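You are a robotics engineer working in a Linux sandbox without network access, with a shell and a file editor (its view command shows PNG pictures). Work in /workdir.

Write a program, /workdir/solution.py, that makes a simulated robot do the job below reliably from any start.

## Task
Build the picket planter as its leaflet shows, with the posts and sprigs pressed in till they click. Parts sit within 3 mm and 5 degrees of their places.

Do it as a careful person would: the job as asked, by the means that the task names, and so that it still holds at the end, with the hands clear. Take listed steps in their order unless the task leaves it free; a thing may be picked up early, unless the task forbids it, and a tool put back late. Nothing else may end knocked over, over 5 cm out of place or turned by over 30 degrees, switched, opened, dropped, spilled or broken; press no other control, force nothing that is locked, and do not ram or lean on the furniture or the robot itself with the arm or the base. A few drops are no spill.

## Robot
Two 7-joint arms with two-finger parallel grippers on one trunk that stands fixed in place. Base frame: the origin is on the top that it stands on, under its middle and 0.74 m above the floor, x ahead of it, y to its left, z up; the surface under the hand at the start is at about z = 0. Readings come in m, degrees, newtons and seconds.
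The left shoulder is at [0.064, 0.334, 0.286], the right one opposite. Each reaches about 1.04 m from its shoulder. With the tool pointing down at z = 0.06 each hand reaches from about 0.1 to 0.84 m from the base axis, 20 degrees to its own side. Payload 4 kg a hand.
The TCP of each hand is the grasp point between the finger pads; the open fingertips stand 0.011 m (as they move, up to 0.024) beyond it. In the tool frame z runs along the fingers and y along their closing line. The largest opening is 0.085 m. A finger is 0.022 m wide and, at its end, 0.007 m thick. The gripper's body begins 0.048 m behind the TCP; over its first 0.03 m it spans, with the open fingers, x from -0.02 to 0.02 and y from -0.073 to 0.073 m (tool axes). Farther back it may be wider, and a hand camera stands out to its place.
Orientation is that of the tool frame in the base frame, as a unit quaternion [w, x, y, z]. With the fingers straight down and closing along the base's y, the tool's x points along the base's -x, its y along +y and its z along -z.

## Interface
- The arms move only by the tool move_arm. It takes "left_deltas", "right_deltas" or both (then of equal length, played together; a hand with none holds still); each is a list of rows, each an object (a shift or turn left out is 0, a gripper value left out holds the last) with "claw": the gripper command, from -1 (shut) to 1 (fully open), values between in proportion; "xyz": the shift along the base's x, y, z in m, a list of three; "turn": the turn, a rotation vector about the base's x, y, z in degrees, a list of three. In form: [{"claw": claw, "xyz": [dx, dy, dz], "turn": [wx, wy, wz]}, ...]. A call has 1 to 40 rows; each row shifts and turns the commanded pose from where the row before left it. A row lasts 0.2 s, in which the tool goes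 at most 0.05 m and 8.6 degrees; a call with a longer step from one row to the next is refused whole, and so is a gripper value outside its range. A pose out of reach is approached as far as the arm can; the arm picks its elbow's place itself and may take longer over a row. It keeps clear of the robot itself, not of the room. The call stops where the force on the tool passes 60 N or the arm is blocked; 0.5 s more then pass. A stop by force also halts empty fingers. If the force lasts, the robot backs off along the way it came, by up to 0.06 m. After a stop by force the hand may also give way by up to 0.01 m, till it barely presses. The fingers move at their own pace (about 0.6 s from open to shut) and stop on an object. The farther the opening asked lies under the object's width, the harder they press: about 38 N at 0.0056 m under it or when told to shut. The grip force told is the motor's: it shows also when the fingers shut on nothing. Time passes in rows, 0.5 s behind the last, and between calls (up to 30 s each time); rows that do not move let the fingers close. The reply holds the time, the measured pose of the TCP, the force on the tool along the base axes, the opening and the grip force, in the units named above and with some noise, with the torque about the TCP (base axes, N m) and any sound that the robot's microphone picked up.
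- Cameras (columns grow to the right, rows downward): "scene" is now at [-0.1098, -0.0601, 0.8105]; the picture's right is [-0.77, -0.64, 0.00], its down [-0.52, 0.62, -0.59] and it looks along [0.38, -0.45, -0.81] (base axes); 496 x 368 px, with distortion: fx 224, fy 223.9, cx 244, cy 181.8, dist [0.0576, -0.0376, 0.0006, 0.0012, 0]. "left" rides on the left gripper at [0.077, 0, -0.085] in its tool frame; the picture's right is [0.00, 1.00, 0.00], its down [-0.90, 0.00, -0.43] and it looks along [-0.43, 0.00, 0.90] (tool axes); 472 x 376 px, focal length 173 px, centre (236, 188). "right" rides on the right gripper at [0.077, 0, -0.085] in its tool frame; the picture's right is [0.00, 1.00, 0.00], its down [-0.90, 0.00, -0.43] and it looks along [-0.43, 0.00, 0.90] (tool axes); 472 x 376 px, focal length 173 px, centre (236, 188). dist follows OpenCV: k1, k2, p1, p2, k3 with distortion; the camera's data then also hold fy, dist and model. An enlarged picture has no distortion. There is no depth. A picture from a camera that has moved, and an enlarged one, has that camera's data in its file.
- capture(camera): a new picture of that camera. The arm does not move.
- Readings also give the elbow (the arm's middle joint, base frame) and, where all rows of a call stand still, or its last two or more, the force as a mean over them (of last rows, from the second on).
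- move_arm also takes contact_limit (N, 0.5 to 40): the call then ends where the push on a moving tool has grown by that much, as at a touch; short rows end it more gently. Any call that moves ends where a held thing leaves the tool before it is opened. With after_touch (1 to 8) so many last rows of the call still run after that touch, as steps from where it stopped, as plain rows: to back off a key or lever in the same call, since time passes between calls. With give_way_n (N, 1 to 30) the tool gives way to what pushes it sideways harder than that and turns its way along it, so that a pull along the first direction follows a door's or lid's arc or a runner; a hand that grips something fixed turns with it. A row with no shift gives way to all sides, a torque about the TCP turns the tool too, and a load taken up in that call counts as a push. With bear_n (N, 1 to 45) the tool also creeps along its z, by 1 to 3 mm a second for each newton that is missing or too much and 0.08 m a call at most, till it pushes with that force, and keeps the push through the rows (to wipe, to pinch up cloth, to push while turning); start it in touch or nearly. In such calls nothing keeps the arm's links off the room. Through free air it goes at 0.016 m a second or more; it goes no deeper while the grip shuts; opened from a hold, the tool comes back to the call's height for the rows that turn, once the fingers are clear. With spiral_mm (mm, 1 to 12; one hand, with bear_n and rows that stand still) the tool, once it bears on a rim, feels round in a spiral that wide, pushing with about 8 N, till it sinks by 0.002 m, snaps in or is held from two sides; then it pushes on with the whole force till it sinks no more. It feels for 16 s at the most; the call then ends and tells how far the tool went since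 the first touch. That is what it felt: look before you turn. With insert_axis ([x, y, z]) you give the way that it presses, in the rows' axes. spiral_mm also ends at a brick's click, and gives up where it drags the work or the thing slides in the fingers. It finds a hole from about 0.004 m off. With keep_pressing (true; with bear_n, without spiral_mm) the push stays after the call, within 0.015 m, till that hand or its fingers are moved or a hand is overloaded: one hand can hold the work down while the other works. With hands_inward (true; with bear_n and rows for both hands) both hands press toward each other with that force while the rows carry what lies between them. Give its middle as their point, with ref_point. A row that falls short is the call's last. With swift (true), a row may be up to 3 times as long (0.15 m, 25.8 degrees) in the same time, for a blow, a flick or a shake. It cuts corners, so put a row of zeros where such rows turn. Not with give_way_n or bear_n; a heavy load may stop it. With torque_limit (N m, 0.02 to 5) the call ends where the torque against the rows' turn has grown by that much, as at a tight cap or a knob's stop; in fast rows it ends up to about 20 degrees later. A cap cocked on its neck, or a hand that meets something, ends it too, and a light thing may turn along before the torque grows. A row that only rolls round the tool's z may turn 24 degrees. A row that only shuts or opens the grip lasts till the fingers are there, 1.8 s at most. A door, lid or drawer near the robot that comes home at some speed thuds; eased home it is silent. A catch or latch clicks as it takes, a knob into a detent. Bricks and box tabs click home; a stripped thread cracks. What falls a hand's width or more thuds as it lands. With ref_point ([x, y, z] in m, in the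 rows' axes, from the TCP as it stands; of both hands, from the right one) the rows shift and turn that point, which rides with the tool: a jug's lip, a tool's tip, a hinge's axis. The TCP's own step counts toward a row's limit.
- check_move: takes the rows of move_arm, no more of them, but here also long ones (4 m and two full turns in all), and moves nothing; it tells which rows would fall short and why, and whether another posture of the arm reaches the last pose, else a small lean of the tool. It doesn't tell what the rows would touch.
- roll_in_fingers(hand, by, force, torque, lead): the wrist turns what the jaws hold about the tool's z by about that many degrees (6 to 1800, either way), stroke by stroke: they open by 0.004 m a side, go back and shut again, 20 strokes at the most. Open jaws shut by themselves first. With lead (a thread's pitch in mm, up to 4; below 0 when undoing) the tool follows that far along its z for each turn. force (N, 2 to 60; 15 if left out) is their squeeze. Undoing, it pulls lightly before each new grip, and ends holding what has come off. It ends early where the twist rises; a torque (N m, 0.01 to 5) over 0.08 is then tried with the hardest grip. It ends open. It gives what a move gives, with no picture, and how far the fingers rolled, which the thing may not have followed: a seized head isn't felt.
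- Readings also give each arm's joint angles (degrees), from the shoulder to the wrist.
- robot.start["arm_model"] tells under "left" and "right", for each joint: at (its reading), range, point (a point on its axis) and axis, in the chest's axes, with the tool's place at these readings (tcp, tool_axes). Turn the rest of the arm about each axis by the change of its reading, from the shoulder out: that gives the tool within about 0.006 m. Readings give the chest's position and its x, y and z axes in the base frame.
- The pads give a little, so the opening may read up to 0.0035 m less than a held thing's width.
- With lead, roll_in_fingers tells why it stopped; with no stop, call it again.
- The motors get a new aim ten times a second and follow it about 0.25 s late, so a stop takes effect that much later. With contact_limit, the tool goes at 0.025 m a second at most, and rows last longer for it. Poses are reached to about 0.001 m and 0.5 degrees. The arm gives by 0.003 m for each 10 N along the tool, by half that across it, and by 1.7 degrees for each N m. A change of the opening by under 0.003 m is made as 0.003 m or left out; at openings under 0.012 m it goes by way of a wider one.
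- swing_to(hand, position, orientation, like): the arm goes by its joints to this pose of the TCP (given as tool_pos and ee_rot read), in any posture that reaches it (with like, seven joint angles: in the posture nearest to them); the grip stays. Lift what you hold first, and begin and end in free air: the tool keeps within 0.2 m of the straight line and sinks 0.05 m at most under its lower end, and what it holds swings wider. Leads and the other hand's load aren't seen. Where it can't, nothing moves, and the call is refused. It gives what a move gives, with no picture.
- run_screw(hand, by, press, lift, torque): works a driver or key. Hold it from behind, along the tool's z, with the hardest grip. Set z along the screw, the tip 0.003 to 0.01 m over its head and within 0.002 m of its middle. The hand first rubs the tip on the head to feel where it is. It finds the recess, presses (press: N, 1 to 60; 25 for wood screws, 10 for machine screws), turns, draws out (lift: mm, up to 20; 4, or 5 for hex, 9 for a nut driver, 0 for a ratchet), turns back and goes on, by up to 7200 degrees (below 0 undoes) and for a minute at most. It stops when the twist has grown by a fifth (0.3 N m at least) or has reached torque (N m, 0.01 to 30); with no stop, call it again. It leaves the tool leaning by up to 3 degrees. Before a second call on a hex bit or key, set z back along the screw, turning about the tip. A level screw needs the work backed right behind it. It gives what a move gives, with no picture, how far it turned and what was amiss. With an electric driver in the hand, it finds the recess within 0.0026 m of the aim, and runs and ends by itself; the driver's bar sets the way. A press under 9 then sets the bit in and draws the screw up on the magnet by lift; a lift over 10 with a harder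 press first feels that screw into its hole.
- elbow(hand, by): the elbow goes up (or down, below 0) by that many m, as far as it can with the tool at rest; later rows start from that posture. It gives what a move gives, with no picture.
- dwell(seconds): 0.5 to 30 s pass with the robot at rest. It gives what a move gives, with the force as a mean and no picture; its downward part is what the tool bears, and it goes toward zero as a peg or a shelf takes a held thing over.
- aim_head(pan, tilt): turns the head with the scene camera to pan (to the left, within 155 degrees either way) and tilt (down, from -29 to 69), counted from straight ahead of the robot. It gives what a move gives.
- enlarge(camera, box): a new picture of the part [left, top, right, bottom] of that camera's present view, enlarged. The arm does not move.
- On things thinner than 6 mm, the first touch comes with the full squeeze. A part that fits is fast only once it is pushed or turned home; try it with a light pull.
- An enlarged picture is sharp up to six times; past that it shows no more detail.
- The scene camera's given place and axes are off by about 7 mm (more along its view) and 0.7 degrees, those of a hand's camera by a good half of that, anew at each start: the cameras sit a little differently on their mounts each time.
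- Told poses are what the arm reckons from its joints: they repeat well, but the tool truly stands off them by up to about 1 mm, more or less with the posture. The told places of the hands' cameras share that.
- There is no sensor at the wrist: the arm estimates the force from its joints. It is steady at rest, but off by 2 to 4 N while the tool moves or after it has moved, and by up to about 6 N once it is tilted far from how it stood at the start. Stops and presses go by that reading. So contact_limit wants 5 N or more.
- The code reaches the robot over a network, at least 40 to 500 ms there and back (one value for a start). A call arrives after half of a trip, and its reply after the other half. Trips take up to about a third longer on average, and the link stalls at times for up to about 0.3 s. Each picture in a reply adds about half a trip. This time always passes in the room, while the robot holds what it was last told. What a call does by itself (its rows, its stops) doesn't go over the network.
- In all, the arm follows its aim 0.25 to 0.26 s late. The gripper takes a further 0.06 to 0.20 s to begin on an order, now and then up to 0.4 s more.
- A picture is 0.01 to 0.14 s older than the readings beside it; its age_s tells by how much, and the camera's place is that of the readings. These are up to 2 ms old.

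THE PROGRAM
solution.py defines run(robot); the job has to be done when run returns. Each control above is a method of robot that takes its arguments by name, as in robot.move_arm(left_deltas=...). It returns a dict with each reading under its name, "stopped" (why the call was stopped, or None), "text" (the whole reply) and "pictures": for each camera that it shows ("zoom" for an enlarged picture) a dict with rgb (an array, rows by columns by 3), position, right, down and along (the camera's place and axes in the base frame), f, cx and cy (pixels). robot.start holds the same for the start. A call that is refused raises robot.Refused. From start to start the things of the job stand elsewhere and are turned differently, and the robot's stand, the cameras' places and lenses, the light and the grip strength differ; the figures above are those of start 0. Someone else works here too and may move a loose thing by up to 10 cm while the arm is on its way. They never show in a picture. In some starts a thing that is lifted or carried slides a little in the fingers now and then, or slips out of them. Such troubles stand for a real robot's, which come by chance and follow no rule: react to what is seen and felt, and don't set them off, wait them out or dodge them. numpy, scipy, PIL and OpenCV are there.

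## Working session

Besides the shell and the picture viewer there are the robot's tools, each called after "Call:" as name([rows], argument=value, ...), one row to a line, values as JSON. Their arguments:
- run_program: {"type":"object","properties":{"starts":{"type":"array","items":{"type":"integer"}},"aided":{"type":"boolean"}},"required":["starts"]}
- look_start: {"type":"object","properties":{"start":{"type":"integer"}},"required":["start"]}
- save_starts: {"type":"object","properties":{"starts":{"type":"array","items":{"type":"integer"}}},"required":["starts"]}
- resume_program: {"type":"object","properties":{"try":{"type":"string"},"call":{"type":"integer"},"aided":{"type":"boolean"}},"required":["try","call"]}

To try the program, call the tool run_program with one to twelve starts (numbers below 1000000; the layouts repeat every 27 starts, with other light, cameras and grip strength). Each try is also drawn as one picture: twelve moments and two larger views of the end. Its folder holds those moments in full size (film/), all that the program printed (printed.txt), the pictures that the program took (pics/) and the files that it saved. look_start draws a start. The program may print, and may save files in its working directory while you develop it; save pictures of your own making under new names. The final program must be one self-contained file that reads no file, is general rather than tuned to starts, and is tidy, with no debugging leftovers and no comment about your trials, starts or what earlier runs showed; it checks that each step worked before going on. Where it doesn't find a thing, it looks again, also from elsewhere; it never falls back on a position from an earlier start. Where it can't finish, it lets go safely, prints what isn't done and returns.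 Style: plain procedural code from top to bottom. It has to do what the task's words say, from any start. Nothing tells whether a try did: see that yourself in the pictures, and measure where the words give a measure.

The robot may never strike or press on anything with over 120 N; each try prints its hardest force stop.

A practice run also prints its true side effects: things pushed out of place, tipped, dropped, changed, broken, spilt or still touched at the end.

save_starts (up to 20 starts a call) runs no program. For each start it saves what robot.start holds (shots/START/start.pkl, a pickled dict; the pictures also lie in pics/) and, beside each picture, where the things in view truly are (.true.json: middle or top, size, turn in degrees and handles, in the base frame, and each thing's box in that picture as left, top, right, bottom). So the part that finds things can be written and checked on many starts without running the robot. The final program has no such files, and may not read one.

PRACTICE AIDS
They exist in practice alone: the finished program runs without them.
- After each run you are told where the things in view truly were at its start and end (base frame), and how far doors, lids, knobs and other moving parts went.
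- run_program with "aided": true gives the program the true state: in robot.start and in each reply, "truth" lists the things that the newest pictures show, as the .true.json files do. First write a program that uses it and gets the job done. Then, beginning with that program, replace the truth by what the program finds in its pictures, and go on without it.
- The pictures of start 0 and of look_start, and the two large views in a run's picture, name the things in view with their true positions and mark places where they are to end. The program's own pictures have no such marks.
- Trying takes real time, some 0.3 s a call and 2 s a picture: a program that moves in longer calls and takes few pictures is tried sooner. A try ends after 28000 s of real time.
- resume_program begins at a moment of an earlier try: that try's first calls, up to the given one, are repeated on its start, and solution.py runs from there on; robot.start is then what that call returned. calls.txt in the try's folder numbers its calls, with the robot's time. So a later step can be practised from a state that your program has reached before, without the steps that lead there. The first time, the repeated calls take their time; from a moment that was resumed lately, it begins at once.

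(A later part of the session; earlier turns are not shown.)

```bash
cd /workdir && cat parts/42_colour.py parts/44_fit.py parts/46_shapes.py
```

```text
# ---------------------------------------------------------------- finding things by colour
# Samples are rows of x, y, z (in a thing's own frame), colour and weight.

LEAF, FRUIT, WHITE, STEM, FOAM, WOOD, NO_STEM, NO_WHITE, HOLLOW = range(9)
WOOD_TINT = (0.23, 0.34)


def ramp(values, start, end):
    return np.clip((values - start) / (end - start), 0, 1)


def colour_masks(view):
    """For each colour, how much each pixel is like it. The table's wood tells the camera's colour cast."""
    if "colours" not in view:
        red, green, bright = tints(view["rgb"], 0.7)
        wood = is_wood(view["rgb"])
        if wood.mean() > 0.1:
            red = red - np.clip(np.median(red[wood]) - WOOD_TINT[0], -0.1, 0.1)
            green = green - np.clip(np.median(green[wood]) - WOOD_TINT[1], -0.1, 0.1)
        stem = ramp(red, 0.13, 0.06) * ramp(red, -0.16, -0.1) * ramp(green, 0.1, 0.19)
        white = ramp(np.abs(red + 0.01), 0.12, 0.08) * ramp(np.abs(green), 0.22, 0.14) * ramp(bright, 3.7, 4.1)
        view["colours"] = np.float32([
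            ramp(green - red, 0.6, 0.9) * ramp(red, -0.12, -0.22),
            ramp(red, 0.36, 0.48) * ramp(red + green, 0.9, 1.2),
            white,
            stem,
            ramp(red, -0.08, -0.13) * ramp(green, 0.03, 0.1) * ramp(green - red, 0.9, 0.65),
            ramp(red, 0.06, 0.13) * ramp(red, 0.48, 0.38) * ramp(green, 0.06, 0.16),
            1 - stem,
            1 - white,
            ramp(cv2.GaussianBlur(bright, (0, 0), 7) - bright, 0.3, 0.7)])
    return view["colours"]


def colour_votes(views, points, colours):
    """How well the points show their colours, as a mean over the views that see them; 0.3 where none does."""
    total, count = 0.09, 0.3
    for view in views:
        rows, columns, seen = lookup(view, points)
        total, count = total + seen * colour_masks(view)[colours, rows, columns], count + seen
    return total / count


def samples_of(colour, weight, points):
    return np.column_stack([points, np.full(len(points), colour), np.full(len(points), weight / len(points))])


def colour_scores(views, frames, samples):
    points = samples[:, :3] @ np.swapaxes(frames[..., :3, :3], -1, -2) + frames[..., None, :3, 3]
    return colour_votes(views, points, samples[:, 3].astype(int)) @ samples[:, 4] / samples[:, 4].sum()


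def varied(basis, frame, steps):
    """The frame, moved by rows of shifts (m) and turns (rad) in the basis's axes."""
    moves = np.tile(np.eye(4), (len(steps), 1, 1))
    moves[:, :3, 3], moves[:, :3, :3] = steps[:, :3], Rotation.from_rotvec(steps[:, 3:]).as_matrix()
    return basis @ moves @ inverse(basis) @ frame


def in_steps(spread):
    """Three shifts (mm) and three turns (degrees) as metres and radians."""
    return np.maximum(np.multiply(spread, [1e-3] * 3 + [np.pi / 180] * 3), 1e-6)


def climb(score, frame, spread, pivot=(0, 0, 0), tries=250):
    """The frame with the best score near the given one, by ever finer random trials, and that score."""
    rng = np.random.default_rng(2)
    for shrink in (1, 0.7, 0.45, 0.3, 0.2, 0.12):
        steps = np.vstack([np.zeros(6), rng.uniform(-1, 1, (tries, 6)) * in_steps(spread) * shrink])
        frames = varied(frame @ pose(pivot), frame, steps)
        scores = score(frames)
        frame = frames[scores.argmax()]
    return frame, scores.max()


def peaks(grid, values, least, apart, count):
    """The places of the highest values on a grid, at some distance from each other."""
    places, values = grid[values > least], values[values > least]
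    found = []
    while len(values) and len(found) < count:
        found.append(places[values.argmax()])
        far = np.linalg.norm(places - found[-1], axis=1) > apart
        places, values = places[far], values[far]
    return found

# ---------------------------------------------------------------- fitting shapes to pictures
# A shape has convex "pieces" (plane equations), sharp "edges" (points with their directions) and "turned" profiles.

DIRECTIONS = 8
GOOD_FIT = 0.33


def planes_of(corners):
    equations = ConvexHull(corners).equations
    return equations[np.unique(equations.round(6), axis=0, return_index=True)[1]]


def corners_of(low, high):
    return np.array(list(itertools.product(*zip(low, high))))


def line_points(start, end, spacing=0.001):
    count = max(1, int(np.linalg.norm(np.subtract(end, start)) / spacing))
    shares = (np.arange(count)[:, None] + 0.5) / count
    return np.hstack([start + shares * np.subtract(end, start), np.tile(unit(np.subtract(end, start)), (count, 1))])


def circle_points(centre, radius, count=24):
    angles = np.arange(count) * 2 * np.pi / count
    out = np.column_stack([np.cos(angles), np.sin(angles), 0 * angles])
    return np.hstack([centre + radius * out, np.cross(Z, out)])


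def depth_in(points, pieces):
    """How deep the points lie in the nearest piece; below zero outside all of them."""
    return np.max([-(points @ planes[:, :3].T + planes[:, 3]).max(-1) for planes in pieces], 0)


def faceted_shape(corner_sets, marks=()):
    """A shape made of convex pieces, with the creases of their union and any further marks as its edges."""
    pieces, edges = [planes_of(corners) for corners in corner_sets], []
    for corners, planes in zip(corner_sets, pieces):
        on_plane = np.abs(corners @ planes[:, :3].T + planes[:, 3]) < 1e-6
        for a, b in itertools.combinations(range(len(corners)), 2):
            if (on_plane[a] & on_plane[b]).sum() >= 2:
                edges.append(line_points(corners[a], corners[b]))
    edges = np.vstack(edges)
    across = unit(np.cross(edges[:, 3:], [0.31, 0.53, 0.79]))
    angles = np.arange(16)[:, None, None] * np.pi / 8
    around = edges[:, :3] + 2e-4 * (np.cos(angles) * across + np.sin(angles) * np.cross(edges[:, 3:], across))
    filled = (depth_in(around, pieces) > -1e-7).sum(0)
    return {"pieces": pieces, "edges": np.vstack([edges[(filled != 8) & (filled < 16)], *marks]), "turned": []}


def limb_points(profile, eye):
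    """Where a turned surface (rows of radius and height) ends against its background, as seen from the eye."""
    angles = np.arange(72)[:, None] * np.pi / 36
    slope = unit(np.gradient(profile, axis=0))
    flat = np.ones_like(angles)
    points = np.stack([profile[:, 0] * np.cos(angles), profile[:, 0] * np.sin(angles), profile[:, 1] * flat], -1)
    normals = np.stack([slope[:, 1] * np.cos(angles), slope[:, 1] * np.sin(angles), -slope[:, 0] * flat], -1)
    skin = np.concatenate([points, normals, ((points - eye) * normals).sum(-1, keepdims=True)], -1)
    limbs = []
    for a, b in ((skin, np.roll(skin, 1, 0)), (skin[:, 1:], skin[:, :-1])):
        crossing = a[..., 6] * b[..., 6] < 0
        a, b = a[crossing], b[crossing]
        limbs.append(a + (b - a) * (a[:, 6] / (a[:, 6] - b[:, 6]))[:, None])
    limbs = np.vstack(limbs)
    return np.hstack([limbs[:, :3], unit(np.cross(limbs[:, 3:6], limbs[:, :3] - eye))])


def hidden_by(points, eye, pieces):
    """Whether any of the convex pieces lies between the points and the eye."""
    hidden = np.zeros(len(points), bool)
    for planes in pieces:
        height, rate = points @ planes[:, :3].T + planes[:, 3] + 1e-4, (eye - points) @ planes[:, :3].T
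        crossing = -height / np.where(np.abs(rate) < 1e-12, 1e-12, rate)
        enter, leave = np.where(rate < 0, crossing, 0).max(1), np.where(rate >= 0, crossing, 1).min(1)
        hidden |= np.maximum(enter, 0) < np.minimum(leave, 1)
    return hidden


def placed_pieces(frame, pieces):
    return [planes @ inverse(frame) for planes in pieces]


def visible_edges(shape, frame, view, hiders=(), spacing=4):
    """The shape's edge points (in its own frame) that the view shows, thinned out evenly."""
    eye = carry(inverse(frame), view["frame"][:3, 3])
    edges = np.vstack([shape["edges"]] + [limb_points(profile, eye) for profile in shape["turned"]])
    edges = edges[np.abs((unit(edges[:, :3] - eye) * edges[:, 3:]).sum(1)) < 0.985]
    edges = edges[lookup(view, carry(frame, edges[:, :3]))[2]]
    edges = edges[~hidden_by(edges[:, :3], eye, shape["pieces"])]
    edges = edges[~hidden_by(carry(frame, edges[:, :3]), view["frame"][:3, 3], list(hiders) + view.get("hiders", []))]
    pixels, normals = edge_pixels(view, frame, edges)
    cells = np.column_stack([pixels // spacing, direction_bins(normals) // 2])
    return edges[np.unique(cells, axis=0, return_index=True)[1]]


def edge_pixels(view, frames, edges):
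    """Pixel places and normals of edge points, for one frame or a stack of them."""
    seen = inverse(view["frame"]) @ frames
    rot = np.swapaxes(seen[..., :3, :3], -1, -2)
    points, ways = edges[:, :3] @ rot + seen[..., None, :3, 3], edges[:, 3:] @ rot
    flat = points[..., :2] / np.maximum(points[..., 2:], 1e-3)
    along = unit(ways[..., :2] - flat * ways[..., 2:])
    return view["f"] * flat + [view["cx"], view["cy"]], along[..., ::-1] * [1, -1]


def direction_bins(normals):
    return np.round(np.arctan2(normals[..., 1], normals[..., 0]) * DIRECTIONS / np.pi).astype(int) % DIRECTIONS


def find_edges(view):
    """Adds to a view its colour slopes and, for each direction, the distance to the nearest edge that runs so."""
    if "slopes" in view:
        return
    image = cv2.GaussianBlur(np.sqrt(view["rgb"].astype(np.float32) + 8) * 20, (0, 0), 1.0)
    gx, gy = cv2.Sobel(image, -1, 1, 0, scale=1 / 8), cv2.Sobel(image, -1, 0, 1, scale=1 / 8)
    tensor = cv2.GaussianBlur(np.dstack([(gx * gx).mean(2), (gx * gy).mean(2), (gy * gy).mean(2)]), (0, 0), 0.6)
    xx, xy, yy = np.moveaxis(tensor, -1, 0)
    strength, angle = np.sqrt(np.hypot(xx - yy, 2 * xy)), 0.5 * np.arctan2(2 * xy, xx - yy)
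    pixels = np.dstack(np.meshgrid(np.arange(image.shape[1]), np.arange(image.shape[0])))
    normals = np.dstack([np.cos(angle), np.sin(angle)])
    view["faint"] = max(1.6, 3.0 * float(np.median(strength)))
    crest = strength > np.maximum(np.maximum(sample(strength, pixels + normals), sample(strength, pixels - normals)), view["faint"])
    view["slopes"], view["edge_distance"] = (gx, gy), np.stack([
        cv2.distanceTransform(np.uint8(~(crest & (np.abs(np.sin(angle - k * np.pi / DIRECTIONS)) < 0.3))), cv2.DIST_L2, 3)
        for k in range(DIRECTIONS)])


def edge_scores(view, frames, edges, slack):
    """For each frame, how many of the edge points lie within about `slack` (m) of a like edge in the picture."""
    pixels, normals = edge_pixels(view, frames, edges)
    inside = in_picture(view, pixels, 0)
    columns, rows = np.moveaxis(np.where(inside[..., None], pixels + 0.5, 0).astype(int), -1, 0)
    distance = view["edge_distance"][direction_bins(normals), rows, columns]
    depth = np.linalg.norm(carry(frames[0], edges[:, :3].mean(0)) - view["frame"][:3, 3])
    return np.where(inside, np.exp(-0.5 * (distance / max(0.9, slack * view["f"] / depth)) ** 2), 0.2).sum(-1)


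def match_edges(view, frame, edges, reach):
    """Looks across each edge for its like in the picture: gives the pixels, the normals and which were found."""
    pixels, normals = edge_pixels(view, frame, edges)
    steps = np.arange(-np.ceil(reach) - 1, np.ceil(reach) + 2)
    spots = pixels[:, None, None] + steps[:, None, None] * normals[:, None, None] \
        + np.array([-1.5, 0, 1.5])[:, None] * (normals[:, ::-1] * [1, -1])[:, None, None]
    gx, gy = (sample(slope, spots).mean(2) for slope in view["slopes"])
    across = np.sqrt(((gx * normals[:, :1, None] + gy * normals[:, 1:, None]) ** 2).mean(-1))
    total = np.sqrt((gx ** 2 + gy ** 2).mean(-1))
    before, here, after = across[:, :-2], across[:, 1:-1], across[:, 2:]
    crest = (here > before) & (here >= after) & (here > 0.8 * view["faint"]) & (here > 0.88 * total[:, 1:-1])
    offsets = steps[1:-1] + 0.5 * (before - after) / np.minimum(before + after - 2 * here, -1e-6)
    worth = crest * np.sqrt(np.minimum(here, 12)) * np.exp(-(np.where(crest, offsets, 0) / reach) ** 2)
    best = np.arange(len(edges)), worth.argmax(1)
    found = worth[best] > 0
    return pixels + np.where(found, offsets[best], 0)[:, None] * normals, normals, found


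def polish(shape, frame, views, spread, basis, step, hiders):
    """Pulls the shape's edges onto the pictures' edges; gives the step from the frame and the share of edges that fit."""
    for reach in (4, 3, 2, 1.5, 1.5):
        frames = varied(basis, frame, step + np.vstack([np.zeros(6), 1e-5 * np.eye(6)]))
        if reach in (4, 2):
            edge_sets = [visible_edges(shape, frames[0], view, hiders) for view in views]
        rows, misses, total = [np.empty((0, 6))], [np.empty(0)], sum(len(edges) for edges in edge_sets)
        for view, edges in zip(views, edge_sets):
            if len(edges):
                targets, normals, found = match_edges(view, frames[0], edges, reach)
                miss = ((edge_pixels(view, frames, edges)[0] - targets) * normals).sum(-1)[:, found]
                rows.append((miss[1:] - miss[0]).T / 1e-5)
                misses.append(miss[0])
        rows, misses = np.vstack(rows) * spread, np.concatenate(misses)
        change = np.zeros(6)
        for _ in range(4):
            weighted = rows.T * (0.15 / (1 + ((misses + rows @ change) / (0.3 * reach)) ** 2))
            change = -np.linalg.solve(weighted @ rows + 3 * np.eye(6), weighted @ misses + 3 * step / spread)
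        step = step + change * spread
    return step, (np.abs(misses + rows @ change) < 1.0).sum() / max(total, 30)


def fit_shape(shape, frame, views, spread, basis=None, hiders=(), tries=1500):
    """The pose near `frame` at which the shape best fits the views, and the share of its edges that fit there.

    `spread` bounds the search: three shifts (mm) and three turns (degrees) in the basis, by default the frame itself."""
    basis = frame if basis is None else basis
    spread = in_steps(spread)
    rng = np.random.default_rng(1)
    for view in views:
        find_edges(view)
    seen = [(view, visible_edges(shape, frame, view, hiders, 7)) for view in views]
    seen = [(view, edges[rng.permutation(len(edges))[:160]]) for view, edges in seen if len(edges)]
    if not seen:
        return frame, 0.0
    points = carry(inverse(basis) @ frame, np.vstack([edges[:, :3] for _, edges in seen]))
    scale = spread * [1, 1, 1, *(np.linalg.norm(np.cross(axis, points), axis=1).mean() for axis in (X, Y, Z))]
    slack = max(scale.max() / 6, 0.0006)
    steps = np.vstack([np.zeros(6), rng.uniform(-1, 1, (tries, 6)) * spread])
    for shrink, kept in ((1, 40), (0.6, 20), (0.35, 10), (0.2, 4)):
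        frames = varied(basis, frame, steps)
        order = np.argsort(-sum(edge_scores(view, frames, edges, slack * shrink) for view, edges in seen))
        best = []
        for k in order[:30 * kept]:
            if len(best) < kept and all(np.abs((steps[k] - other) / spread * scale).max() > max(slack * shrink, 0.001) for other in best):
                best.append(steps[k])
        jitter = np.minimum(slack * shrink / scale, 0.4) * spread
        steps = np.vstack([best, np.repeat(best, 700 // len(best), 0) + rng.normal(size=(700 // len(best) * len(best), 6)) * jitter])
        steps = np.clip(steps, -1.2 * spread, 1.2 * spread)
    step, share = max((polish(shape, frame, views, spread, basis, step, hiders) for step in best), key=lambda fit: fit[1])
    return varied(basis, frame, step[None])[0], share



# ---------------------------------------------------------------- the kit
# Each part's frame has its origin at the foot and z along its length; the base's x runs through two ring holes.

PLATE_TOP, FOAM_TOP, CORNER, RING = 0.0185, 0.052, 0.072, 0.054
HOLES = [np.zeros(3)] + [RING * turn(Z, a) @ X for a in range(0, 360, 60)]
POST_PEG, SPRIG_PEG = 0.014, 0.021
SPRIG_LEAVES = {"tall": 0.107, "blossom": 0.079, "short": 0.069}
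HEAD = 0.076
SPRIG_GIVE = 0.0014


def square(half, z, x=0.0, y=0.0):
    return np.array([(x + a * half, y + b * half, z) for a, b in ((-1, -1), (1, -1), (1, 1), (-1, 1))])


def outline(corners):
    return np.vstack([line_points(a, b) for a, b in zip(corners, np.roll(corners, 1, 0))])


def base_shape():
    marks = [circle_points(hole + FOAM_TOP * Z, 0.00465) for hole in HOLES]
    marks += [outline(square(0.005, PLATE_TOP, x, y)) for x, y, _ in square(CORNER, 0)]
    foam = np.vstack([square(0.0619, 0.0202), square(0.0619, FOAM_TOP - 0.0007), square(0.0612, FOAM_TOP)])
    return faceted_shape([corners_of((-0.084, -0.084, 0.0012), (0.084, 0.084, PLATE_TOP)), foam], marks)


def post_shape():
    rib = np.vstack([corners_of((0.0031, 0.0031, POST_PEG), (0.009, 0.009, 0.0932)), square(0.00177, 0.0972, 0.00723, 0.00723)])
    core = np.vstack([square(0.00455, POST_PEG), square(0.00455, 0.0971), [[0, 0, 0.1042]]])
    peg = np.vstack([square(0.0035, 0), square(0.005, 0.0015), square(0.005, POST_PEG)])
    return faceted_shape([core, peg] + [rib @ turn(Z, a) for a in range(0, 360, 90)])


def panel_shape():
    pieces = [corners_of((-length, -thickness, low), (length, thickness, high))
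              for low, high in ((0.003, 0.0204), (0.051, 0.0685)) for length, thickness in ((0.062, 0.004), (0.0665, 0.0023))]
    for x in (-0.04, 0, 0.04):
        pieces.append(np.vstack([corners_of((x - 0.0125, -0.0023, 0), (x + 0.0125, 0.0023, 0.0865)),
                                 [[x, -0.0023, 0.098], [x, 0.0023, 0.098]]]))
    return faceted_shape(pieces)


def drum(rows, sides=10):
    return np.vstack([circle_points(z * Z, radius, sides)[:, :3] for radius, z in rows])


def profile_through(corners):
    return [line_points((*a, 0), (*b, 0), 0.0006)[:, :2] for a, b in zip(corners, corners[1:]) if a[1] != b[1]]


def dome(radius, height, middle, lowest):
    angles = np.radians(np.arange(lowest, 90, 3))
    return np.column_stack([radius * np.cos(angles), middle + height * np.sin(angles)])


def bell_rim(height):
    angles = np.radians(np.arange(0, 360, 3))
    radii = 0.01456 + 0.00275 * np.cos(5 * angles)
    points = np.column_stack([radii * np.cos(angles), radii * np.sin(angles), np.full(len(angles), height)])
    return np.hstack([points, unit(np.roll(points, -1, 0) - np.roll(points, 1, 0))])


def sprig_shape(kind):
    leaves, head = SPRIG_LEAVES[kind], SPRIG_LEAVES[kind] + HEAD
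    stem = [(0.0011, 0), (0.0026, 0.003), (0.0026, SPRIG_PEG), (0.0068, SPRIG_PEG), (0.0068, 0.0255), (0.0032, 0.0305), (0.0028, leaves)]
    edges = [circle_points(z * Z, radius, 36) for radius, z in (stem[0], stem[3])]
    solid = [stem[:3], stem[3:6], stem[5:], [(0.003, leaves), (0.017, leaves + 0.022), (0.021, leaves + 0.055)]]
    if kind == "blossom":
        cup = [(0.0046, head - 0.0125), (0.0082, head - 0.009), (0.0104, head - 0.004)]
        crown = [np.vstack(profile_through(cup)), dome(0.0089, 0.0061, head + 0.0031, -9)]
        edges.append(bell_rim(head + 0.0102))
        solid += [cup + [(0.0105, head + 0.002)], [(0.013, head + 0.001), (0.013, head + 0.002)]]
    else:
        crown = [dome(0.0158, 0.014, head, -78)]
        solid.append(crown[0][::4])
    return {"pieces": [planes_of(drum(np.multiply(rows, [0.92, 1]))) for rows in solid], "edges": np.vstack(edges),
            "turned": profile_through(stem) + crown}


def along_z(heights, radius=0.0):
    """Points on the z axis at these heights, or four around it at each."""
    return np.array([turn(Z, a) @ [radius, 0, z] for z in heights for a in range(0, 360 if radius else 1, 90)])


def sprig_model(kind):
    leaves, head = SPRIG_LEAVES[kind], SPRIG_LEAVES[kind] + HEAD
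    samples = [samples_of(STEM, 1.2, along_z(np.linspace(0.004, leaves - 0.005, 12))),
               samples_of(STEM, 0.3, along_z([0.024], 0.0035)), samples_of(NO_STEM, 0.15, along_z([-0.007, -0.012])),
               samples_of(LEAF, 0.6, along_z(leaves + np.array([0.01, 0.02, 0.03]))),
               samples_of(LEAF, 0.6, along_z(leaves + np.array([0.028, 0.043]), 0.011)),
               samples_of(WHITE if kind == "blossom" else FRUIT, 1.2, np.vstack([along_z([head + 0.002], 0.009), along_z([head + 0.008])]))]
    balls = [ball_row(0.004 * Z, leaves * Z, 0.0045, 11), ball_row(0.024 * Z, 0.024 * Z, 0.007, 1)] \
        + [ball_row((leaves + z) * Z, (leaves + z) * Z, r, 1) for z, r in ((0.014, 0.012), (0.031, 0.02), (0.047, 0.024), (HEAD, 0.016))]
    balls = np.vstack(balls)
    solids = [rod(0.002 * Z, leaves * Z, 0.003)] + [box(pose(b[:3]), (0, 0, 0), b[3]) for b in balls[-5:]]
    return {"shape": sprig_shape(kind), "samples": np.vstack(samples), "balls": balls, "solids": solids,
            "turns": range(0, 360, 15), "middle": (leaves + 0.035) * Z, "top": head + (0.01 if kind == "blossom" else 0.014)}


def post_model():
    return {"shape": post_shape(), "samples": samples_of(WHITE, 1, along_z(np.linspace(0.03, 0.095, 5), 0.004)),
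            "balls": np.vstack([ball_row(0.024 * Z, 0.092 * Z, 0.0115, 7), ball_row(0.005 * Z, 0.01 * Z, 0.005, 2)]),
            "solids": [slab((-0.009, -0.009, POST_PEG), (0.009, 0.009, 0.1)), rod(0.005 * Z, 0.1 * Z, 0.004)],
            "turns": range(0, 360, 90), "middle": 0.055 * Z, "top": 0.1042,
            "lying": np.vstack([samples_of(WHITE, 1, along_z(np.linspace(0.006, 0.094, 12))),
                                samples_of(NO_WHITE, 0.7, [(x, 0, z) for x in (-0.018, 0.018) for z in (0.02, 0.05, 0.08)]
                                           + [(0, 0, -0.008), (0, 0, 0.11), (-0.011, 0, 0.004), (0.011, 0, 0.004)])])}


def panel_model():
    spots = [(x, 0, z) for x in (-0.04, 0, 0.04) for z in (0.035, 0.06, 0.08, 0.092)] + [(x, 0, 0.06) for x in (-0.06, -0.02, 0.02, 0.06)]
    balls = [ball_row((-0.06, 0, z), (0.06, 0, z), 0.007, 7) for z in (0.007, 0.033, 0.061)] + [ball_row((-0.042, 0, 0.088), (0.042, 0, 0.088), 0.009, 5)]
    return {"shape": panel_shape(), "samples": samples_of(WHITE, 1, spots), "balls": np.vstack(balls),
            "solids": [slab((-0.0665, -0.004, 0), (0.0665, 0.004, 0.0685)), slab((-0.0525, -0.0023, 0), (0.0525, 0.0023, 0.095))],
            "turns": (0, 180), "middle": 0.05 * Z, "top": 0.098,
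            "lying": np.vstack([samples_of(WHITE, 1, spots + [(x, 0, 0.012) for x in np.linspace(-0.06, 0.06, 7)]),
                                samples_of(NO_WHITE, 0.7, [(x, 0, z) for x in (-0.061, -0.02, 0.02, 0.061) for z in (0.036, 0.078, 0.092)]
                                           + [(x, 0, -0.007) for x in (-0.04, 0, 0.04)])])}


def base_model():
    foam = np.vstack([square(half, FOAM_TOP) @ turn(Z, a) for half, a in ((0.018, 0), (0.056, 0), (0.022, 45))])
    rim = np.vstack([outline(square(0.079, PLATE_TOP))[::26, :3]])
    return {"shape": base_shape(), "samples": np.vstack([samples_of(FOAM, 1, foam), samples_of(WHITE, 1, rim)]),
            "solids": [slab((-0.084, -0.084, 0), (0.084, 0.084, PLATE_TOP)), slab((-0.062, -0.062, 0), (0.062, 0.062, FOAM_TOP))]}


def rack_model():
    board = [(x, y, 0.004) for x in (-0.078, -0.025, 0.025, 0.075, 0.12) for y in (-0.076, 0.076)]
    return {"shape": faceted_shape([corners_of((-0.125, -0.082, 0), (0.125, 0.082, 0.004)), corners_of((-0.125, -0.082, 0), (-0.085, 0.082, 0.02))]),
            "samples": samples_of(WOOD, 3, board + [(x, 0, 0.004) for x in (-0.025, 0.025, 0.075)]),
            "solids": [slab((-0.125, -0.082, 0), (0.125, 0.082, 0.004)), slab((-0.125, -0.082, 0), (-0.085, 0.082, 0.02))]
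            + [slab((x - 0.014, -0.06, 0), (x + 0.014, 0.06, 0.018)) for x in (-0.05, 0, 0.05, 0.1)]}


def holder_model():
    holes = np.array([(0.035 * k, 0.035 - 0.07 * (k % 2), 0.028) for k in range(-3, 4)])
    low, high = (-0.125, -0.06, 0), (0.125, 0.06, 0.028)
    return {"shape": faceted_shape([corners_of(low, high)], [circle_points(hole, 0.0042) for hole in holes]), "solids": [slab(low, high)],
            "samples": np.vstack([samples_of(HOLLOW, 1, holes), samples_of(WOOD, 0.4, holes * [1, -1, 1])])}


def leaflet_model():
    face = [(z * 0.36, y, z) for z in (0.004, 0.012) for y in np.linspace(-0.2, 0.2, 9)]
    sides = [(z * 0.36, y, z) for z in (0.01, 0.03, 0.05) for y in (-0.205, 0.205)]
    table = [(x, y, 0) for x in (-0.004, -0.015) for y in np.linspace(-0.2, 0.2, 9)] + [(0.01, y, 0) for y in (-0.23, -0.216, 0.216, 0.23)]
    return {"samples": np.vstack([samples_of(WHITE, 1, face + sides), samples_of(WOOD, 1, table)]),
            "solids": [box(turned(Y, 19) @ pose((0.05, 0, 0.155)), (0.052, 0.215, 0.16)), slab((0.1, -0.215, 0), (0.3, 0.215, 0.29))]}


SLOTS = [("post", pose((-0.105, y, 0.006))) for y in (-0.063, -0.021, 0.021, 0.063)] \
    + [("panel", pose((x, 0, 0.004), turn(Z, 90))) for x in (-0.05, 0, 0.05, 0.1)]
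PLACES = [("post", pose(corner)) for corner in square(CORNER, PLATE_TOP - POST_PEG)] \
    + [("panel", turned(Z, a) @ pose((0, CORNER, PLATE_TOP))) for a in range(0, 360, 90)] \
    + [(kind, pose(HOLES[k] + (FOAM_TOP - SPRIG_PEG) * Z)) for kind, holes in (("tall", [0]), ("blossom", [1, 4]), ("short", [2, 3, 5, 6])) for k in holes]
MODELS = {"base": base_model(), "rack": rack_model(), "holder": holder_model(), "leaflet": leaflet_model(),
          "post": post_model(), "panel": panel_model(), **{kind: sprig_model(kind) for kind in SPRIG_LEAVES}}
```

```bash
cd /workdir && cat parts/50_room.py parts/52_find.py parts/54_survey.py
```

```text
# ---------------------------------------------------------------- the room

POLE = [rod((0.0, 0, 0.06), (-0.14, 0, 0.78), 0.028), rod((-0.125, -0.02, 0.81), (-0.125, -0.02, 0.81), 0.11),
        slab((-0.08, -0.03, 0), (0.088, 0.03, 0.068)), rod((0, 0, 0), (0, 0, 0.01), 0.048)]
PARKED = {"left": np.array([0.0, -28, 0, 75, 0, 85, 100]), "right": np.array([0.0, -28, 0, 75, 0, 85, -100])}


def table_grid(xs, ys, height=0.0):
    return np.stack([*np.meshgrid(xs, ys, indexing="ij"), np.full((len(xs), len(ys)), height)], -1)


def is_wood(rgb):
    red, green, _ = tints(rgb)
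    return (red > 0.11) & (red < 0.6) & (green > 0.17) & (red + green > 0.38)


def table_edge(view):
    """The y of the table's right edge, beside which the wall stands."""
    xs, ys = np.arange(-0.1, 0.72, 0.005), np.arange(0.0, -1.3, -0.005)
    wood = ndimage.binary_opening(is_wood(sample(view["rgb"], project(view, table_grid(xs, ys)))), np.ones((3, 3)))
    columns = np.flatnonzero(wood.sum(0) > 8)
    return ys[columns.max()] if len(columns) > 30 else None


def obstacles(job, spared=None, give=0.0):
    """The table, then everything else but the arms, what they hold and the spared part. Lying sprigs count as thinner by `give`."""
    solids = [slab((-1, -2, -1), (2, 2, 0)), slab((-2, -3, -1), (2, job["edge"] - 0.012, 2)), slab((job["far"] + 0.012, -2, -1), (2, 2, 2))] + POLE
    if job["leaflet"] is None:
        return solids + [slab((-0.1, -2, 0), (2, 2, 0.225)), slab((0.57, -2, 0), (2, 2, 0.3))]
    solids += [slab((0.05, job["border"], 0), (2, 2, 0.11)), slab((0.05, job["border"] + 0.12, 0), (2, 2, 0.18)),
               box(pose((0.52, job["leaflet"][1, 3] + 1.3, 0), turn(Y, 19)) @ pose((0.1, 0, 0.16)), (0.1, 1, 0.2))]
    for name in ("base", "rack", "holder", "leaflet"):
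        if job[name] is not None:
            solids += placed_solids(job[name], MODELS[name]["solids"])
    for part in job["loose"] + built_parts(job):
        if part is not spared:
            soft = give * (part["kind"] in SPRIG_LEAVES and not is_upright(part))
            solids += [(frame, half, radius - soft) for frame, half, radius in part_solids(part)]
    return solids


def keep_out(job):
    """The room that the finished planter takes."""
    return box(job["base"], (0.095, 0.095, 0.25))


def built_parts(job):
    return [{"kind": PLACES[k][0], "frame": job["base"] @ PLACES[k][1]} for k in job["built"]]


def park(job, hand):
    if np.abs(joint_angles(job, hand) - PARKED[hand])[:6].max() > 5:
        swing(job, hand, [np.append(PARKED[hand][:6], np.clip(joint_angles(job, hand)[6], -150, 150))])



def joined_shape(name, parts):
    """A thing with the parts that stand in it (kinds and frames in its own frame) as one shape."""
    pieces, edges = list(MODELS[name]["shape"]["pieces"]), [MODELS[name]["shape"]["edges"]]
    for kind, frame in parts:
        shape = MODELS[kind]["shape"]
        pieces += placed_pieces(frame, shape["pieces"])
        if kind not in SPRIG_LEAVES:
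            edges.append(np.hstack([carry(frame, shape["edges"][:, :3]), shape["edges"][:, 3:] @ frame[:3, :3].T]))
    return {"pieces": pieces, "edges": np.vstack(edges), "turned": []}


def planter_shape(job):
    return joined_shape("base", [PLACES[place] for place in job["built"]])


def work_grid(job, step, height):
    return table_grid(np.arange(-0.1, 0.66, step), np.arange(job["edge"] - 0.02, job["edge"] + 0.82, step), height)


def best_frames(views, frames, samples, count):
    scores = np.concatenate([colour_scores(views, chunk, samples) for chunk in np.array_split(frames, len(frames) // 2000 + 1)])
    return frames[np.argsort(-scores)[:count]]


def flat_frames(places, yaws):
    return np.array([pose(place, rot) for rot in spin_matrices(Z, np.radians(yaws)) for place in places])


def find_base(job, views):
    """The base's frame, or None."""
    grid, base = work_grid(job, 0.005, FOAM_TOP), MODELS["base"]
    foam = ndimage.uniform_filter(colour_votes(views, grid, FOAM), 21)
    fits = []
    for place in peaks(grid, foam, 0.4, 0.1, 2):
        frame = best_frames(views, flat_frames([place * [1, 1, 0]], range(0, 90, 5)), base["samples"], 1)[0]
        frame, _ = climb(lambda frames: colour_scores(views, frames, base["samples"]), frame, (20, 20, 0, 0, 0, 12))
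        near = sorted(views, key=lambda view: -colour_scores([view], frame, base["samples"]))[:3]
        fits += [fit_shape(base["shape"], frame @ turned(Z, a), near, (8, 8, 3, 0, 0, 4)) for a in (0, 90)]
    frame, share = max(fits, key=lambda fit: fit[1], default=(None, 0))
    return levelled(frame) if share > 0.25 else None


def levelled(frame, height=0.0):
    return pose([*frame[:2, 3], height], turn(Z, heading(frame[:3, 0])))


def pose_error(frame, other):
    """Shift (m) and turn (rad) from one frame to another, in the first one's axes."""
    between = inverse(frame) @ other
    return np.concatenate([between[:3, 3], Rotation.from_matrix(between[:3, :3]).as_rotvec()])


def calibrate(job, views):
    """Works out from views of the base how the hands' cameras truly sit, and where the base is; tells whether the views agree."""
    sightings = []
    for view in views:
        frame, _ = fit_shape(MODELS["base"]["shape"], job["base"], [view], (14, 14, 14, 1, 1, 3))
        frame, share = fit_shape(MODELS["base"]["shape"], frame, [view], (3, 3, 3, 1.5, 1.5, 1), tries=100)
        if share > 0.5:
            sightings.append((view, inverse(view["frame"]) @ frame))

    def unpack(values):
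        mounts = {hand: nudged(np.eye(4), values[3 + 6 * k:9 + 6 * k]) for k, hand in enumerate(HANDS)}
        return nudged(job["base"], np.array([values[0], values[1], 0, 0, 0, values[2]])), mounts

    def misses(values):
        base, mounts = unpack(values)
        errors = [pose_error(base, view["told"] @ mounts[view["camera"]] @ seen) / in_steps((0.5, 0.5, 0.5, 0.2, 0.2, 0.15))
                  for view, seen in sightings]
        return np.concatenate(errors + [values[3:] / np.tile(in_steps((3, 3, 3, 0.4, 0.4, 0.4)), 2)])

    solution = least_squares(misses, np.zeros(15), x_scale=1e-3)
    if np.abs(solution.fun).max() > 6 or any(sum(view["camera"] == hand for view, _ in sightings) < 2 for hand in HANDS):
        return False
    job["base"], mounts = unpack(solution.x)
    job["mount_error"].update(mounts)
    return True


def find_table(job, views):
    """The table's right and far edges; a wall stands just beyond each."""
    xs, ys = np.arange(0.0, 0.9, 0.002), np.arange(job["edge"] - 0.1, job["edge"] + 0.35, 0.002)
    wood = ndimage.binary_opening(colour_votes(views, table_grid(xs, ys), WOOD) > 0.7, np.ones((5, 5)))
    return ys[wood.sum(0) > 25].min(), xs[wood.sum(1) > 25].max()


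def best_fit(views, frames, samples, spread, starts=4):
    """The best of these frames by colour, refined, and its score."""
    return max((climb(lambda tried: colour_scores(views, tried, samples), frame, spread) for frame in best_frames(views, frames, samples, starts)),
               key=lambda fit: fit[1])


def find_leaflet(job, views):
    places = table_grid(np.arange(0.45, job["far"], 0.01), job["edge"] + np.arange(0.2, 0.7, 0.02)).reshape(-1, 3)
    frame, score = best_fit(views, flat_frames(places, range(-16, 17, 4)), MODELS["leaflet"]["samples"], (8, 20, 0, 0, 0, 3), 2)
    return frame if score > 0.6 else None


def find_holder(job, views):
    grid, holder = work_grid(job, 0.002, 0.028), MODELS["holder"]
    holes = peaks(grid, colour_votes(views, grid, HOLLOW) * ndimage.uniform_filter(colour_votes(views, grid, WOOD), 15) ** 3, 0.25, 0.02, 14)
    if not holes:
        return None
    frames = np.concatenate([flat_frames(holes, range(0, 360, 2)) @ pose(-hole) for hole in holder["samples"][:7, :3]])
    frame, share = max((fit_shape(holder["shape"], frame, views, (4, 4, 0, 0, 0, 2), tries=200) for frame in best_frames(views, frames, holder["samples"], 6)),
                       key=lambda fit: fit[1])
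    return frame if share > 0.3 else None


def placed_samples(frame, samples):
    return np.column_stack([carry(frame, samples[:, :3]), samples[:, 3:]])


def find_rack(job, views, slots):
    """The rack's frame, found by the parts in these of its slots, or None."""
    samples = np.vstack([MODELS["rack"]["samples"]] + [placed_samples(slot, MODELS[kind]["samples"])[::2] * [1, 1, 1, 1, 2] for kind, slot in slots])
    grid = work_grid(job, 0.003, 0.07)
    white = colour_votes(views, grid, WHITE) ** 2
    slender = (white - ndimage.grey_opening(white, 12)) * (np.linalg.norm(grid - job["base"][:3, 3], axis=-1) > 0.14)
    around = table_grid(np.arange(-0.07, 0.071, 0.01), np.arange(-0.07, 0.071, 0.01)).reshape(-1, 3)
    places = peaks(grid, ndimage.uniform_filter(slender, 55), 0, 0.15, 2)
    frames = np.concatenate([flat_frames(around + place * [1, 1, 0], range(0, 360, 6)) for place in places])
    frame, score = best_fit(views, frames, samples, (10, 10, 0, 0, 0, 6), 8)
    return frame if score > 0.65 else None


def sunk(kind, frames):
    """How far a part would reach below the table top in each of these frames."""
    balls = place_balls(frames, MODELS[kind]["balls"])
    return np.maximum(0, (0.7 * balls[..., 3] - balls[..., 2]).max(-1))


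def without(views, kind, frame):
    """The views with this part blanked out."""
    balls = place_balls(frame, MODELS[kind]["balls"] * [1, 1, 1, 1.1])
    for view in views:
        colour_masks(view)
    return [dict(view, free_range=np.where(free_range(view, balls) < 9, 0, view["free_range"])) for view in views]


def lying_score(views, kind, frames):
    return colour_scores(views, frames, MODELS[kind]["samples"]) - 25 * sunk(kind, frames)


def lying_sprig(views, kind, place):
    """The best frame by colour for a sprig that lies with its leaves near this place."""
    middle = MODELS[kind]["middle"]
    ways = [turn(Z, a) @ turn(Y, tilt) for tilt in (70, 82, 91, 103) for a in range(0, 360, 7)]
    frames = np.array([pose(place, way) @ pose(shift * Z - middle) for way in ways for shift in (-0.012, 0, 0.012)])
    frame = frames[lying_score(views, kind, frames).argmax()]
    for spread in ((12, 12, 10, 10, 10, 0), (4, 4, 4, 3, 3, 0)):
        frame, _ = climb(lambda tried: lying_score(views, kind, tried), frame, spread, middle, 120)
    return frame


def standing_score(views, kind, frame):
    """How well the views show a sprig standing there; from above, its stem is hidden."""
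    head = SPRIG_LEAVES[kind] + HEAD
    crown = samples_of(WHITE, 1, along_z([head + 0.008], 0.0125)) if kind == "blossom" else samples_of(FRUIT, 1, along_z([head], 0.009))
    leaves = samples_of(LEAF, 1, along_z(SPRIG_LEAVES[kind] + np.array([0.025, 0.04]), 0.014))
    return min(colour_scores(views, frame, crown), colour_scores(views, frame, leaves) + 0.25)


def leafy_places(job, views, count):
    grid = np.stack([work_grid(job, 0.006, height) for height in np.arange(0.02, 0.085, 0.008)], 2)
    leafy = ndimage.uniform_filter(colour_votes(views, grid, LEAF), (4, 4, 1)) - grid[..., 2]
    places, leafy = grid[leafy > 0.45], leafy[leafy > 0.45]
    outside = gaps(np.column_stack([places, 0 * leafy]), placed_solids(job["leaflet"], MODELS["leaflet"]["solids"])) > 0
    return peaks(places[outside], leafy[outside], 0.45, 0.028, count)


def find_sprigs(job, views, wanted):
    """The sprigs of the wanted kinds that the views show, as (kind, frame)."""
    found, wanted = [], list(wanted)
    holes = [] if job["holder"] is None else carry(job["holder"], MODELS["holder"]["samples"][:7, :3])
    guesses = [(kind, pose(hole - SPRIG_PEG * Z)) for hole in holes for kind in set(wanted)]
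    while guesses and wanted:
        kind, frame = max((guess for guess in guesses if guess[0] in wanted), key=lambda guess: standing_score(views, *guess))
        if standing_score(views, kind, frame) < 0.66:
            break
        found.append((kind, frame))
        wanted.remove(kind)
        views = without(views, kind, frame)
    lying, left_over = [], views
    for _ in range(3):
        if len(lying) == len(wanted):
            break
        guesses = [(kind, lying_sprig(left_over, kind, place)) for place in leafy_places(job, left_over, 2 * (len(wanted) - len(lying)))
                   for kind in set(wanted)]
        for least in (0.8, 0.7, 0.6, 0.5):
            count = len(lying)
            while True:
                heads = [kind == "blossom" for kind, _ in lying]
                open_guesses = [guess for guess in guesses if heads.count(guess[0] == "blossom") < sum((kind == "blossom") == (guess[0] == "blossom") for kind in wanted)]
                best = max(open_guesses, key=lambda guess: lying_score(left_over, *guess), default=None)
                if best is None or lying_score(left_over, *best) < least:
                    break
                lying.append(best)
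                left_over = without(left_over, *best)
            if len(lying) > count:
                break
    return found + sort_by_length(views, lying, wanted)


def fit_part(views, kind, frame, spread, basis, tries=500):
    """Like fit_shape; the basis's z runs along the part. A blossom's five lobes are tried all round."""
    if kind != "blossom":
        return fit_shape(MODELS[kind]["shape"], frame, views, (*spread[:5], 0 if kind in SPRIG_LEAVES else spread[5]), basis, tries=tries)
    return max((fit_shape(MODELS[kind]["shape"], frame @ turned(Z, spin), views, (*spread[:5], 13), basis, tries=tries) for spin in (0, -24, 24)),
               key=lambda fit: fit[1])


def fit_share(kind, frame, view):
    """The share of a part's edges that one view shows where this frame has them."""
    return fit_shape(MODELS[kind]["shape"], frame, [view], (1, 1, 1, 0.5, 0.5, 0.5), frame @ pose(MODELS[kind]["middle"]), tries=30)[1]


def fit_sprig(views, kind, frame, spread=(5, 5, 5, 2, 2)):
    return fit_part(views, kind, frame, spread, frame @ pose(MODELS[kind]["middle"]))


def as_other_kind(kind, frame, other):
    return frame @ pose((SPRIG_LEAVES[kind] - SPRIG_LEAVES[other]) * Z)


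def sort_by_length(views, sprigs, wanted):
    """Fits the sprigs' outlines, and tells the tall one from the short ones."""
    fits = []
    for kind, frame in sprigs:
        fits.append({})
        for other in ["blossom"] if kind == "blossom" else sorted(set(wanted) - {"blossom"}):
            start, _ = climb(lambda tried: lying_score(views, other, tried), as_other_kind(kind, frame, other), (4, 4, 4, 4, 4, 0), MODELS[other]["middle"])
            fitted, share = fit_sprig(views, other, start)
            fits[-1][other] = fitted, share + lying_score(views, other, fitted)
    leads = [fit["tall"][1] - fit.get("short", (0, 0))[1] if "tall" in fit else -9 for fit in fits]
    all_there = sum("tall" in fit for fit in fits) > wanted.count("short")
    tall = int(np.argmax(leads)) if fits and (max(leads) > 0 or all_there) else None
    kinds = ["tall" if k == tall else "blossom" if "blossom" in fit else "short" for k, fit in enumerate(fits)]
    return [(kind, fit[kind][0]) for kind, fit in zip(kinds, fits)]


def lying_white_part(job, views, kind, known):
    """The frame of a post or panel that lies somewhere apart from the known solids, or None."""
    model = MODELS[kind]

    def score(frames):
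        balls = place_balls(frames, model["balls"][::3] * [1, 1, 1, 0.5])
        return colour_scores(views, frames, model["lying"]) + 20 * np.minimum(gaps(balls, known, 0.001).min(-1), 0)

    grid = np.stack([work_grid(job, 0.005, height) for height in (0.007, 0.025, 0.045, 0.065)], 2)
    white = ndimage.uniform_filter(colour_votes(views, grid, WHITE), (3, 3, 1)) - grid[..., 2]
    places, white = grid[white > 0.55], white[white > 0.55]
    apart = gaps(np.column_stack([places, 0 * white]), known) > 0
    ways = [turn(Z, a) @ turn(X, 90 + tilt) @ turn(Z, roll) for a in range(0, 360, 12) for tilt in (-50, -25, 0, 25) for roll in (-30, 0, 30)]
    guesses = []
    for place in peaks(places[apart], white[apart], 0.55, 0.035, 16):
        frames = np.array([pose(place, way) @ pose(shift * Z - model["middle"]) for way in ways for shift in (-0.025, 0, 0.025)])
        guesses.append(climb(score, frames[score(frames).argmax()], (22, 8, 15, 12, 15, 15), model["middle"], 150))
    fits = []
    for frame, _ in sorted(guesses, key=lambda guess: -guess[1])[:3]:
        frame, _ = climb(score, frame, (8, 8, 8, 8, 8, 15), model["middle"])
        spread = (4, 4, 5, 5, 3, 10 if kind == "panel" else 45)
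        frame, share = fit_shape(model["shape"], frame, views, spread, frame @ pose(model["middle"]))
        fits.append((share + score(frame), frame))
    worth, frame = max(fits, key=lambda fit: fit[0], default=(0, None))
    return frame if worth > 1.0 else None


# ---------------------------------------------------------------- taking stock

OVERVIEW = [(0.45, 0.54), (0.47, 0.18), (0.28, 0.12), (0.08, 0.14), (0.1, 0.5), (0.28, 0.4)]


def new_job(robot):
    start = robot.start
    job = {"robot": robot, "readings": {key: value for key, value in start.items() if key.startswith(HANDS)},
           "arms": {hand: read_arm(start["arm_model"][hand], np.array(start["chest position"])) for hand in HANDS},
           "mount_error": {camera: np.eye(4) for camera in (*HANDS, "scene")}, "held": dict.fromkeys(HANDS), "rng": np.random.default_rng(0),
           "far": 0.685, "base": None, "rack": None, "holder": None, "leaflet": None, "loose": [], "built": [], "failed": [], "clicked": False}
    job["aim"] = {hand: tool_pose(job, hand) for hand in HANDS}
    job["edge"] = table_edge(make_view(job, "scene", start["pictures"]["scene"])) + 0.02
    return job


def overview(job, slant=0):
    """Pictures from above, by the right hand's camera, that together cover the work area."""
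    park(job, "left")
    views = []
    for x, y in OVERVIEW:
        centre = (x, job["edge"] + y - 0.02, 0.02)
        swing(job, "right", [joints for _, joints in outlooks(job, "right", patch(centre, 0.17), 0.42, slant=slant)[:5]])
        view = [close_up(job, "right", patch(centre, 0.23))]
        hand = holding_hand(job)
        views += without(view, job["held"][hand]["kind"], held_frame(job, hand)) if hand else view
    return views


def base_views(job):
    views = []
    for hand in ("right", "left"):
        park(job, OTHER[hand])
        for _ in range(3):
            own = [view for view in views if view["camera"] == hand]
            views.append(look_at(job, hand, patch(carry(job["base"], 0.04 * Z), 0.105), 0.33, unlike=own, slant=15))
    return views


def find_kit(job, views):
    """Finds the base, the rack and what stands round them; tells whether all were found."""
    job["base"] = find_base(job, views)
    if job["base"] is None or not calibrate(job, base_views(job)):
        return False
    for view in views:
        view["frame"] = view["told"] @ job["mount_error"][view["camera"]]
    job["edge"], job["far"] = find_table(job, views)
    leaflet, holder, rack = find_leaflet(job, views), find_holder(job, views), find_rack(job, views, SLOTS)
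    if leaflet is None or holder is None or rack is None:
        return False
    job.update(leaflet=leaflet, holder=holder, rack=rack, border=rack[1, 3] + 0.105)
    job["loose"] = [{"kind": kind, "frame": rack @ slot, "slot": slot} for kind, slot in SLOTS]
    return True


def first_survey(job):
    for slant in (0, 0, 20, 30):
        views = overview(job, slant)
        if find_kit(job, views):
            find_loose_parts(job, views)
            return
    raise Trouble("the kit was not found")


def missing_kinds(job):
    """The kinds of the parts that are neither built in, nor held, nor at a known place."""
    kinds = [kind for place, (kind, _) in enumerate(PLACES) if place not in job["built"]]
    for part in job["loose"] + [held for held in job["held"].values() if held]:
        kinds.remove(part["kind"])
    return kinds


def find_again(job, views, name, parts):
    """The frame of a thing with these parts in it, where it was or else near there; None if it isn't seen."""
    shape, before = joined_shape(name, parts), job[name]
    near = sorted(views, key=lambda view: -lookup(view, patch(before[:3, 3], 0.14))[2].sum())[:4]
    samples = np.vstack([MODELS[name]["samples"]] + [placed_samples(frame, MODELS[kind]["samples"]) * [1, 1, 1, 1, 0.4] for kind, frame in parts])
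    steps = table_grid(np.arange(-0.13, 0.131, 0.01), np.arange(-0.13, 0.131, 0.01)).reshape(-1, 3)
    guess, _ = best_fit(views, before @ flat_frames(steps, range(-42, 43, 6)), samples[::2], (8, 8, 0, 0, 0, 5), 3)
    stayed, moved = (fit_shape(shape, start, near, (9, 9, 1, 0, 0, 5)) for start in (before, guess))
    frame, share = moved if moved[1] > stayed[1] + 0.05 else stayed
    return levelled(frame) if share > 0.25 else None


def filled_slots(job, views):
    """The parts that stand in the rack."""
    parts = []
    for kind, slot in SLOTS:
        frame = job["rack"] @ slot
        if colour_scores(views, frame, MODELS[kind]["samples"]) > 0.6:
            parts.append({"kind": kind, "frame": frame, "slot": slot})
    return parts


def find_loose_parts(job, views):
    for name, parts in (("holder", []), ("rack", [(part["kind"], part["slot"]) for part in job["loose"] if "slot" in part])):
        frame = find_again(job, views, name, parts)
        job[name] = job[name] if frame is None else frame
    job["loose"] = []
    for part in filled_slots(job, views):
        job["loose"] += [part] * (part["kind"] in missing_kinds(job))
    for part in built_parts(job) + job["loose"]:
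        views = without(views, part["kind"], part["frame"])
    for kind, frame in find_sprigs(job, views, [kind for kind in missing_kinds(job) if kind in SPRIG_LEAVES]):
        job["loose"].append({"kind": kind, "frame": frame})
        views = without(views, kind, frame)
    for kind in [kind for kind in missing_kinds(job)[::-1] if kind not in SPRIG_LEAVES]:
        frame = lying_white_part(job, views, kind, obstacles(job))
        if frame is not None:
            job["loose"].append({"kind": kind, "frame": frame})
            views = without(views, kind, frame)


def take_stock(job, views):
    """Finds everything anew; tells whether nothing is missing."""
    base = find_again(job, views, "base", [PLACES[place] for place in job["built"]])
    job["base"] = job["base"] if base is None else base
    find_loose_parts(job, views)
    return base is not None and not missing_kinds(job)


def survey_again(job):
    """Looks over the table again, and once more from other sides if something is still missing."""
    views = overview(job)
    if not take_stock(job, views):
        take_stock(job, views + overview(job, 30))
```

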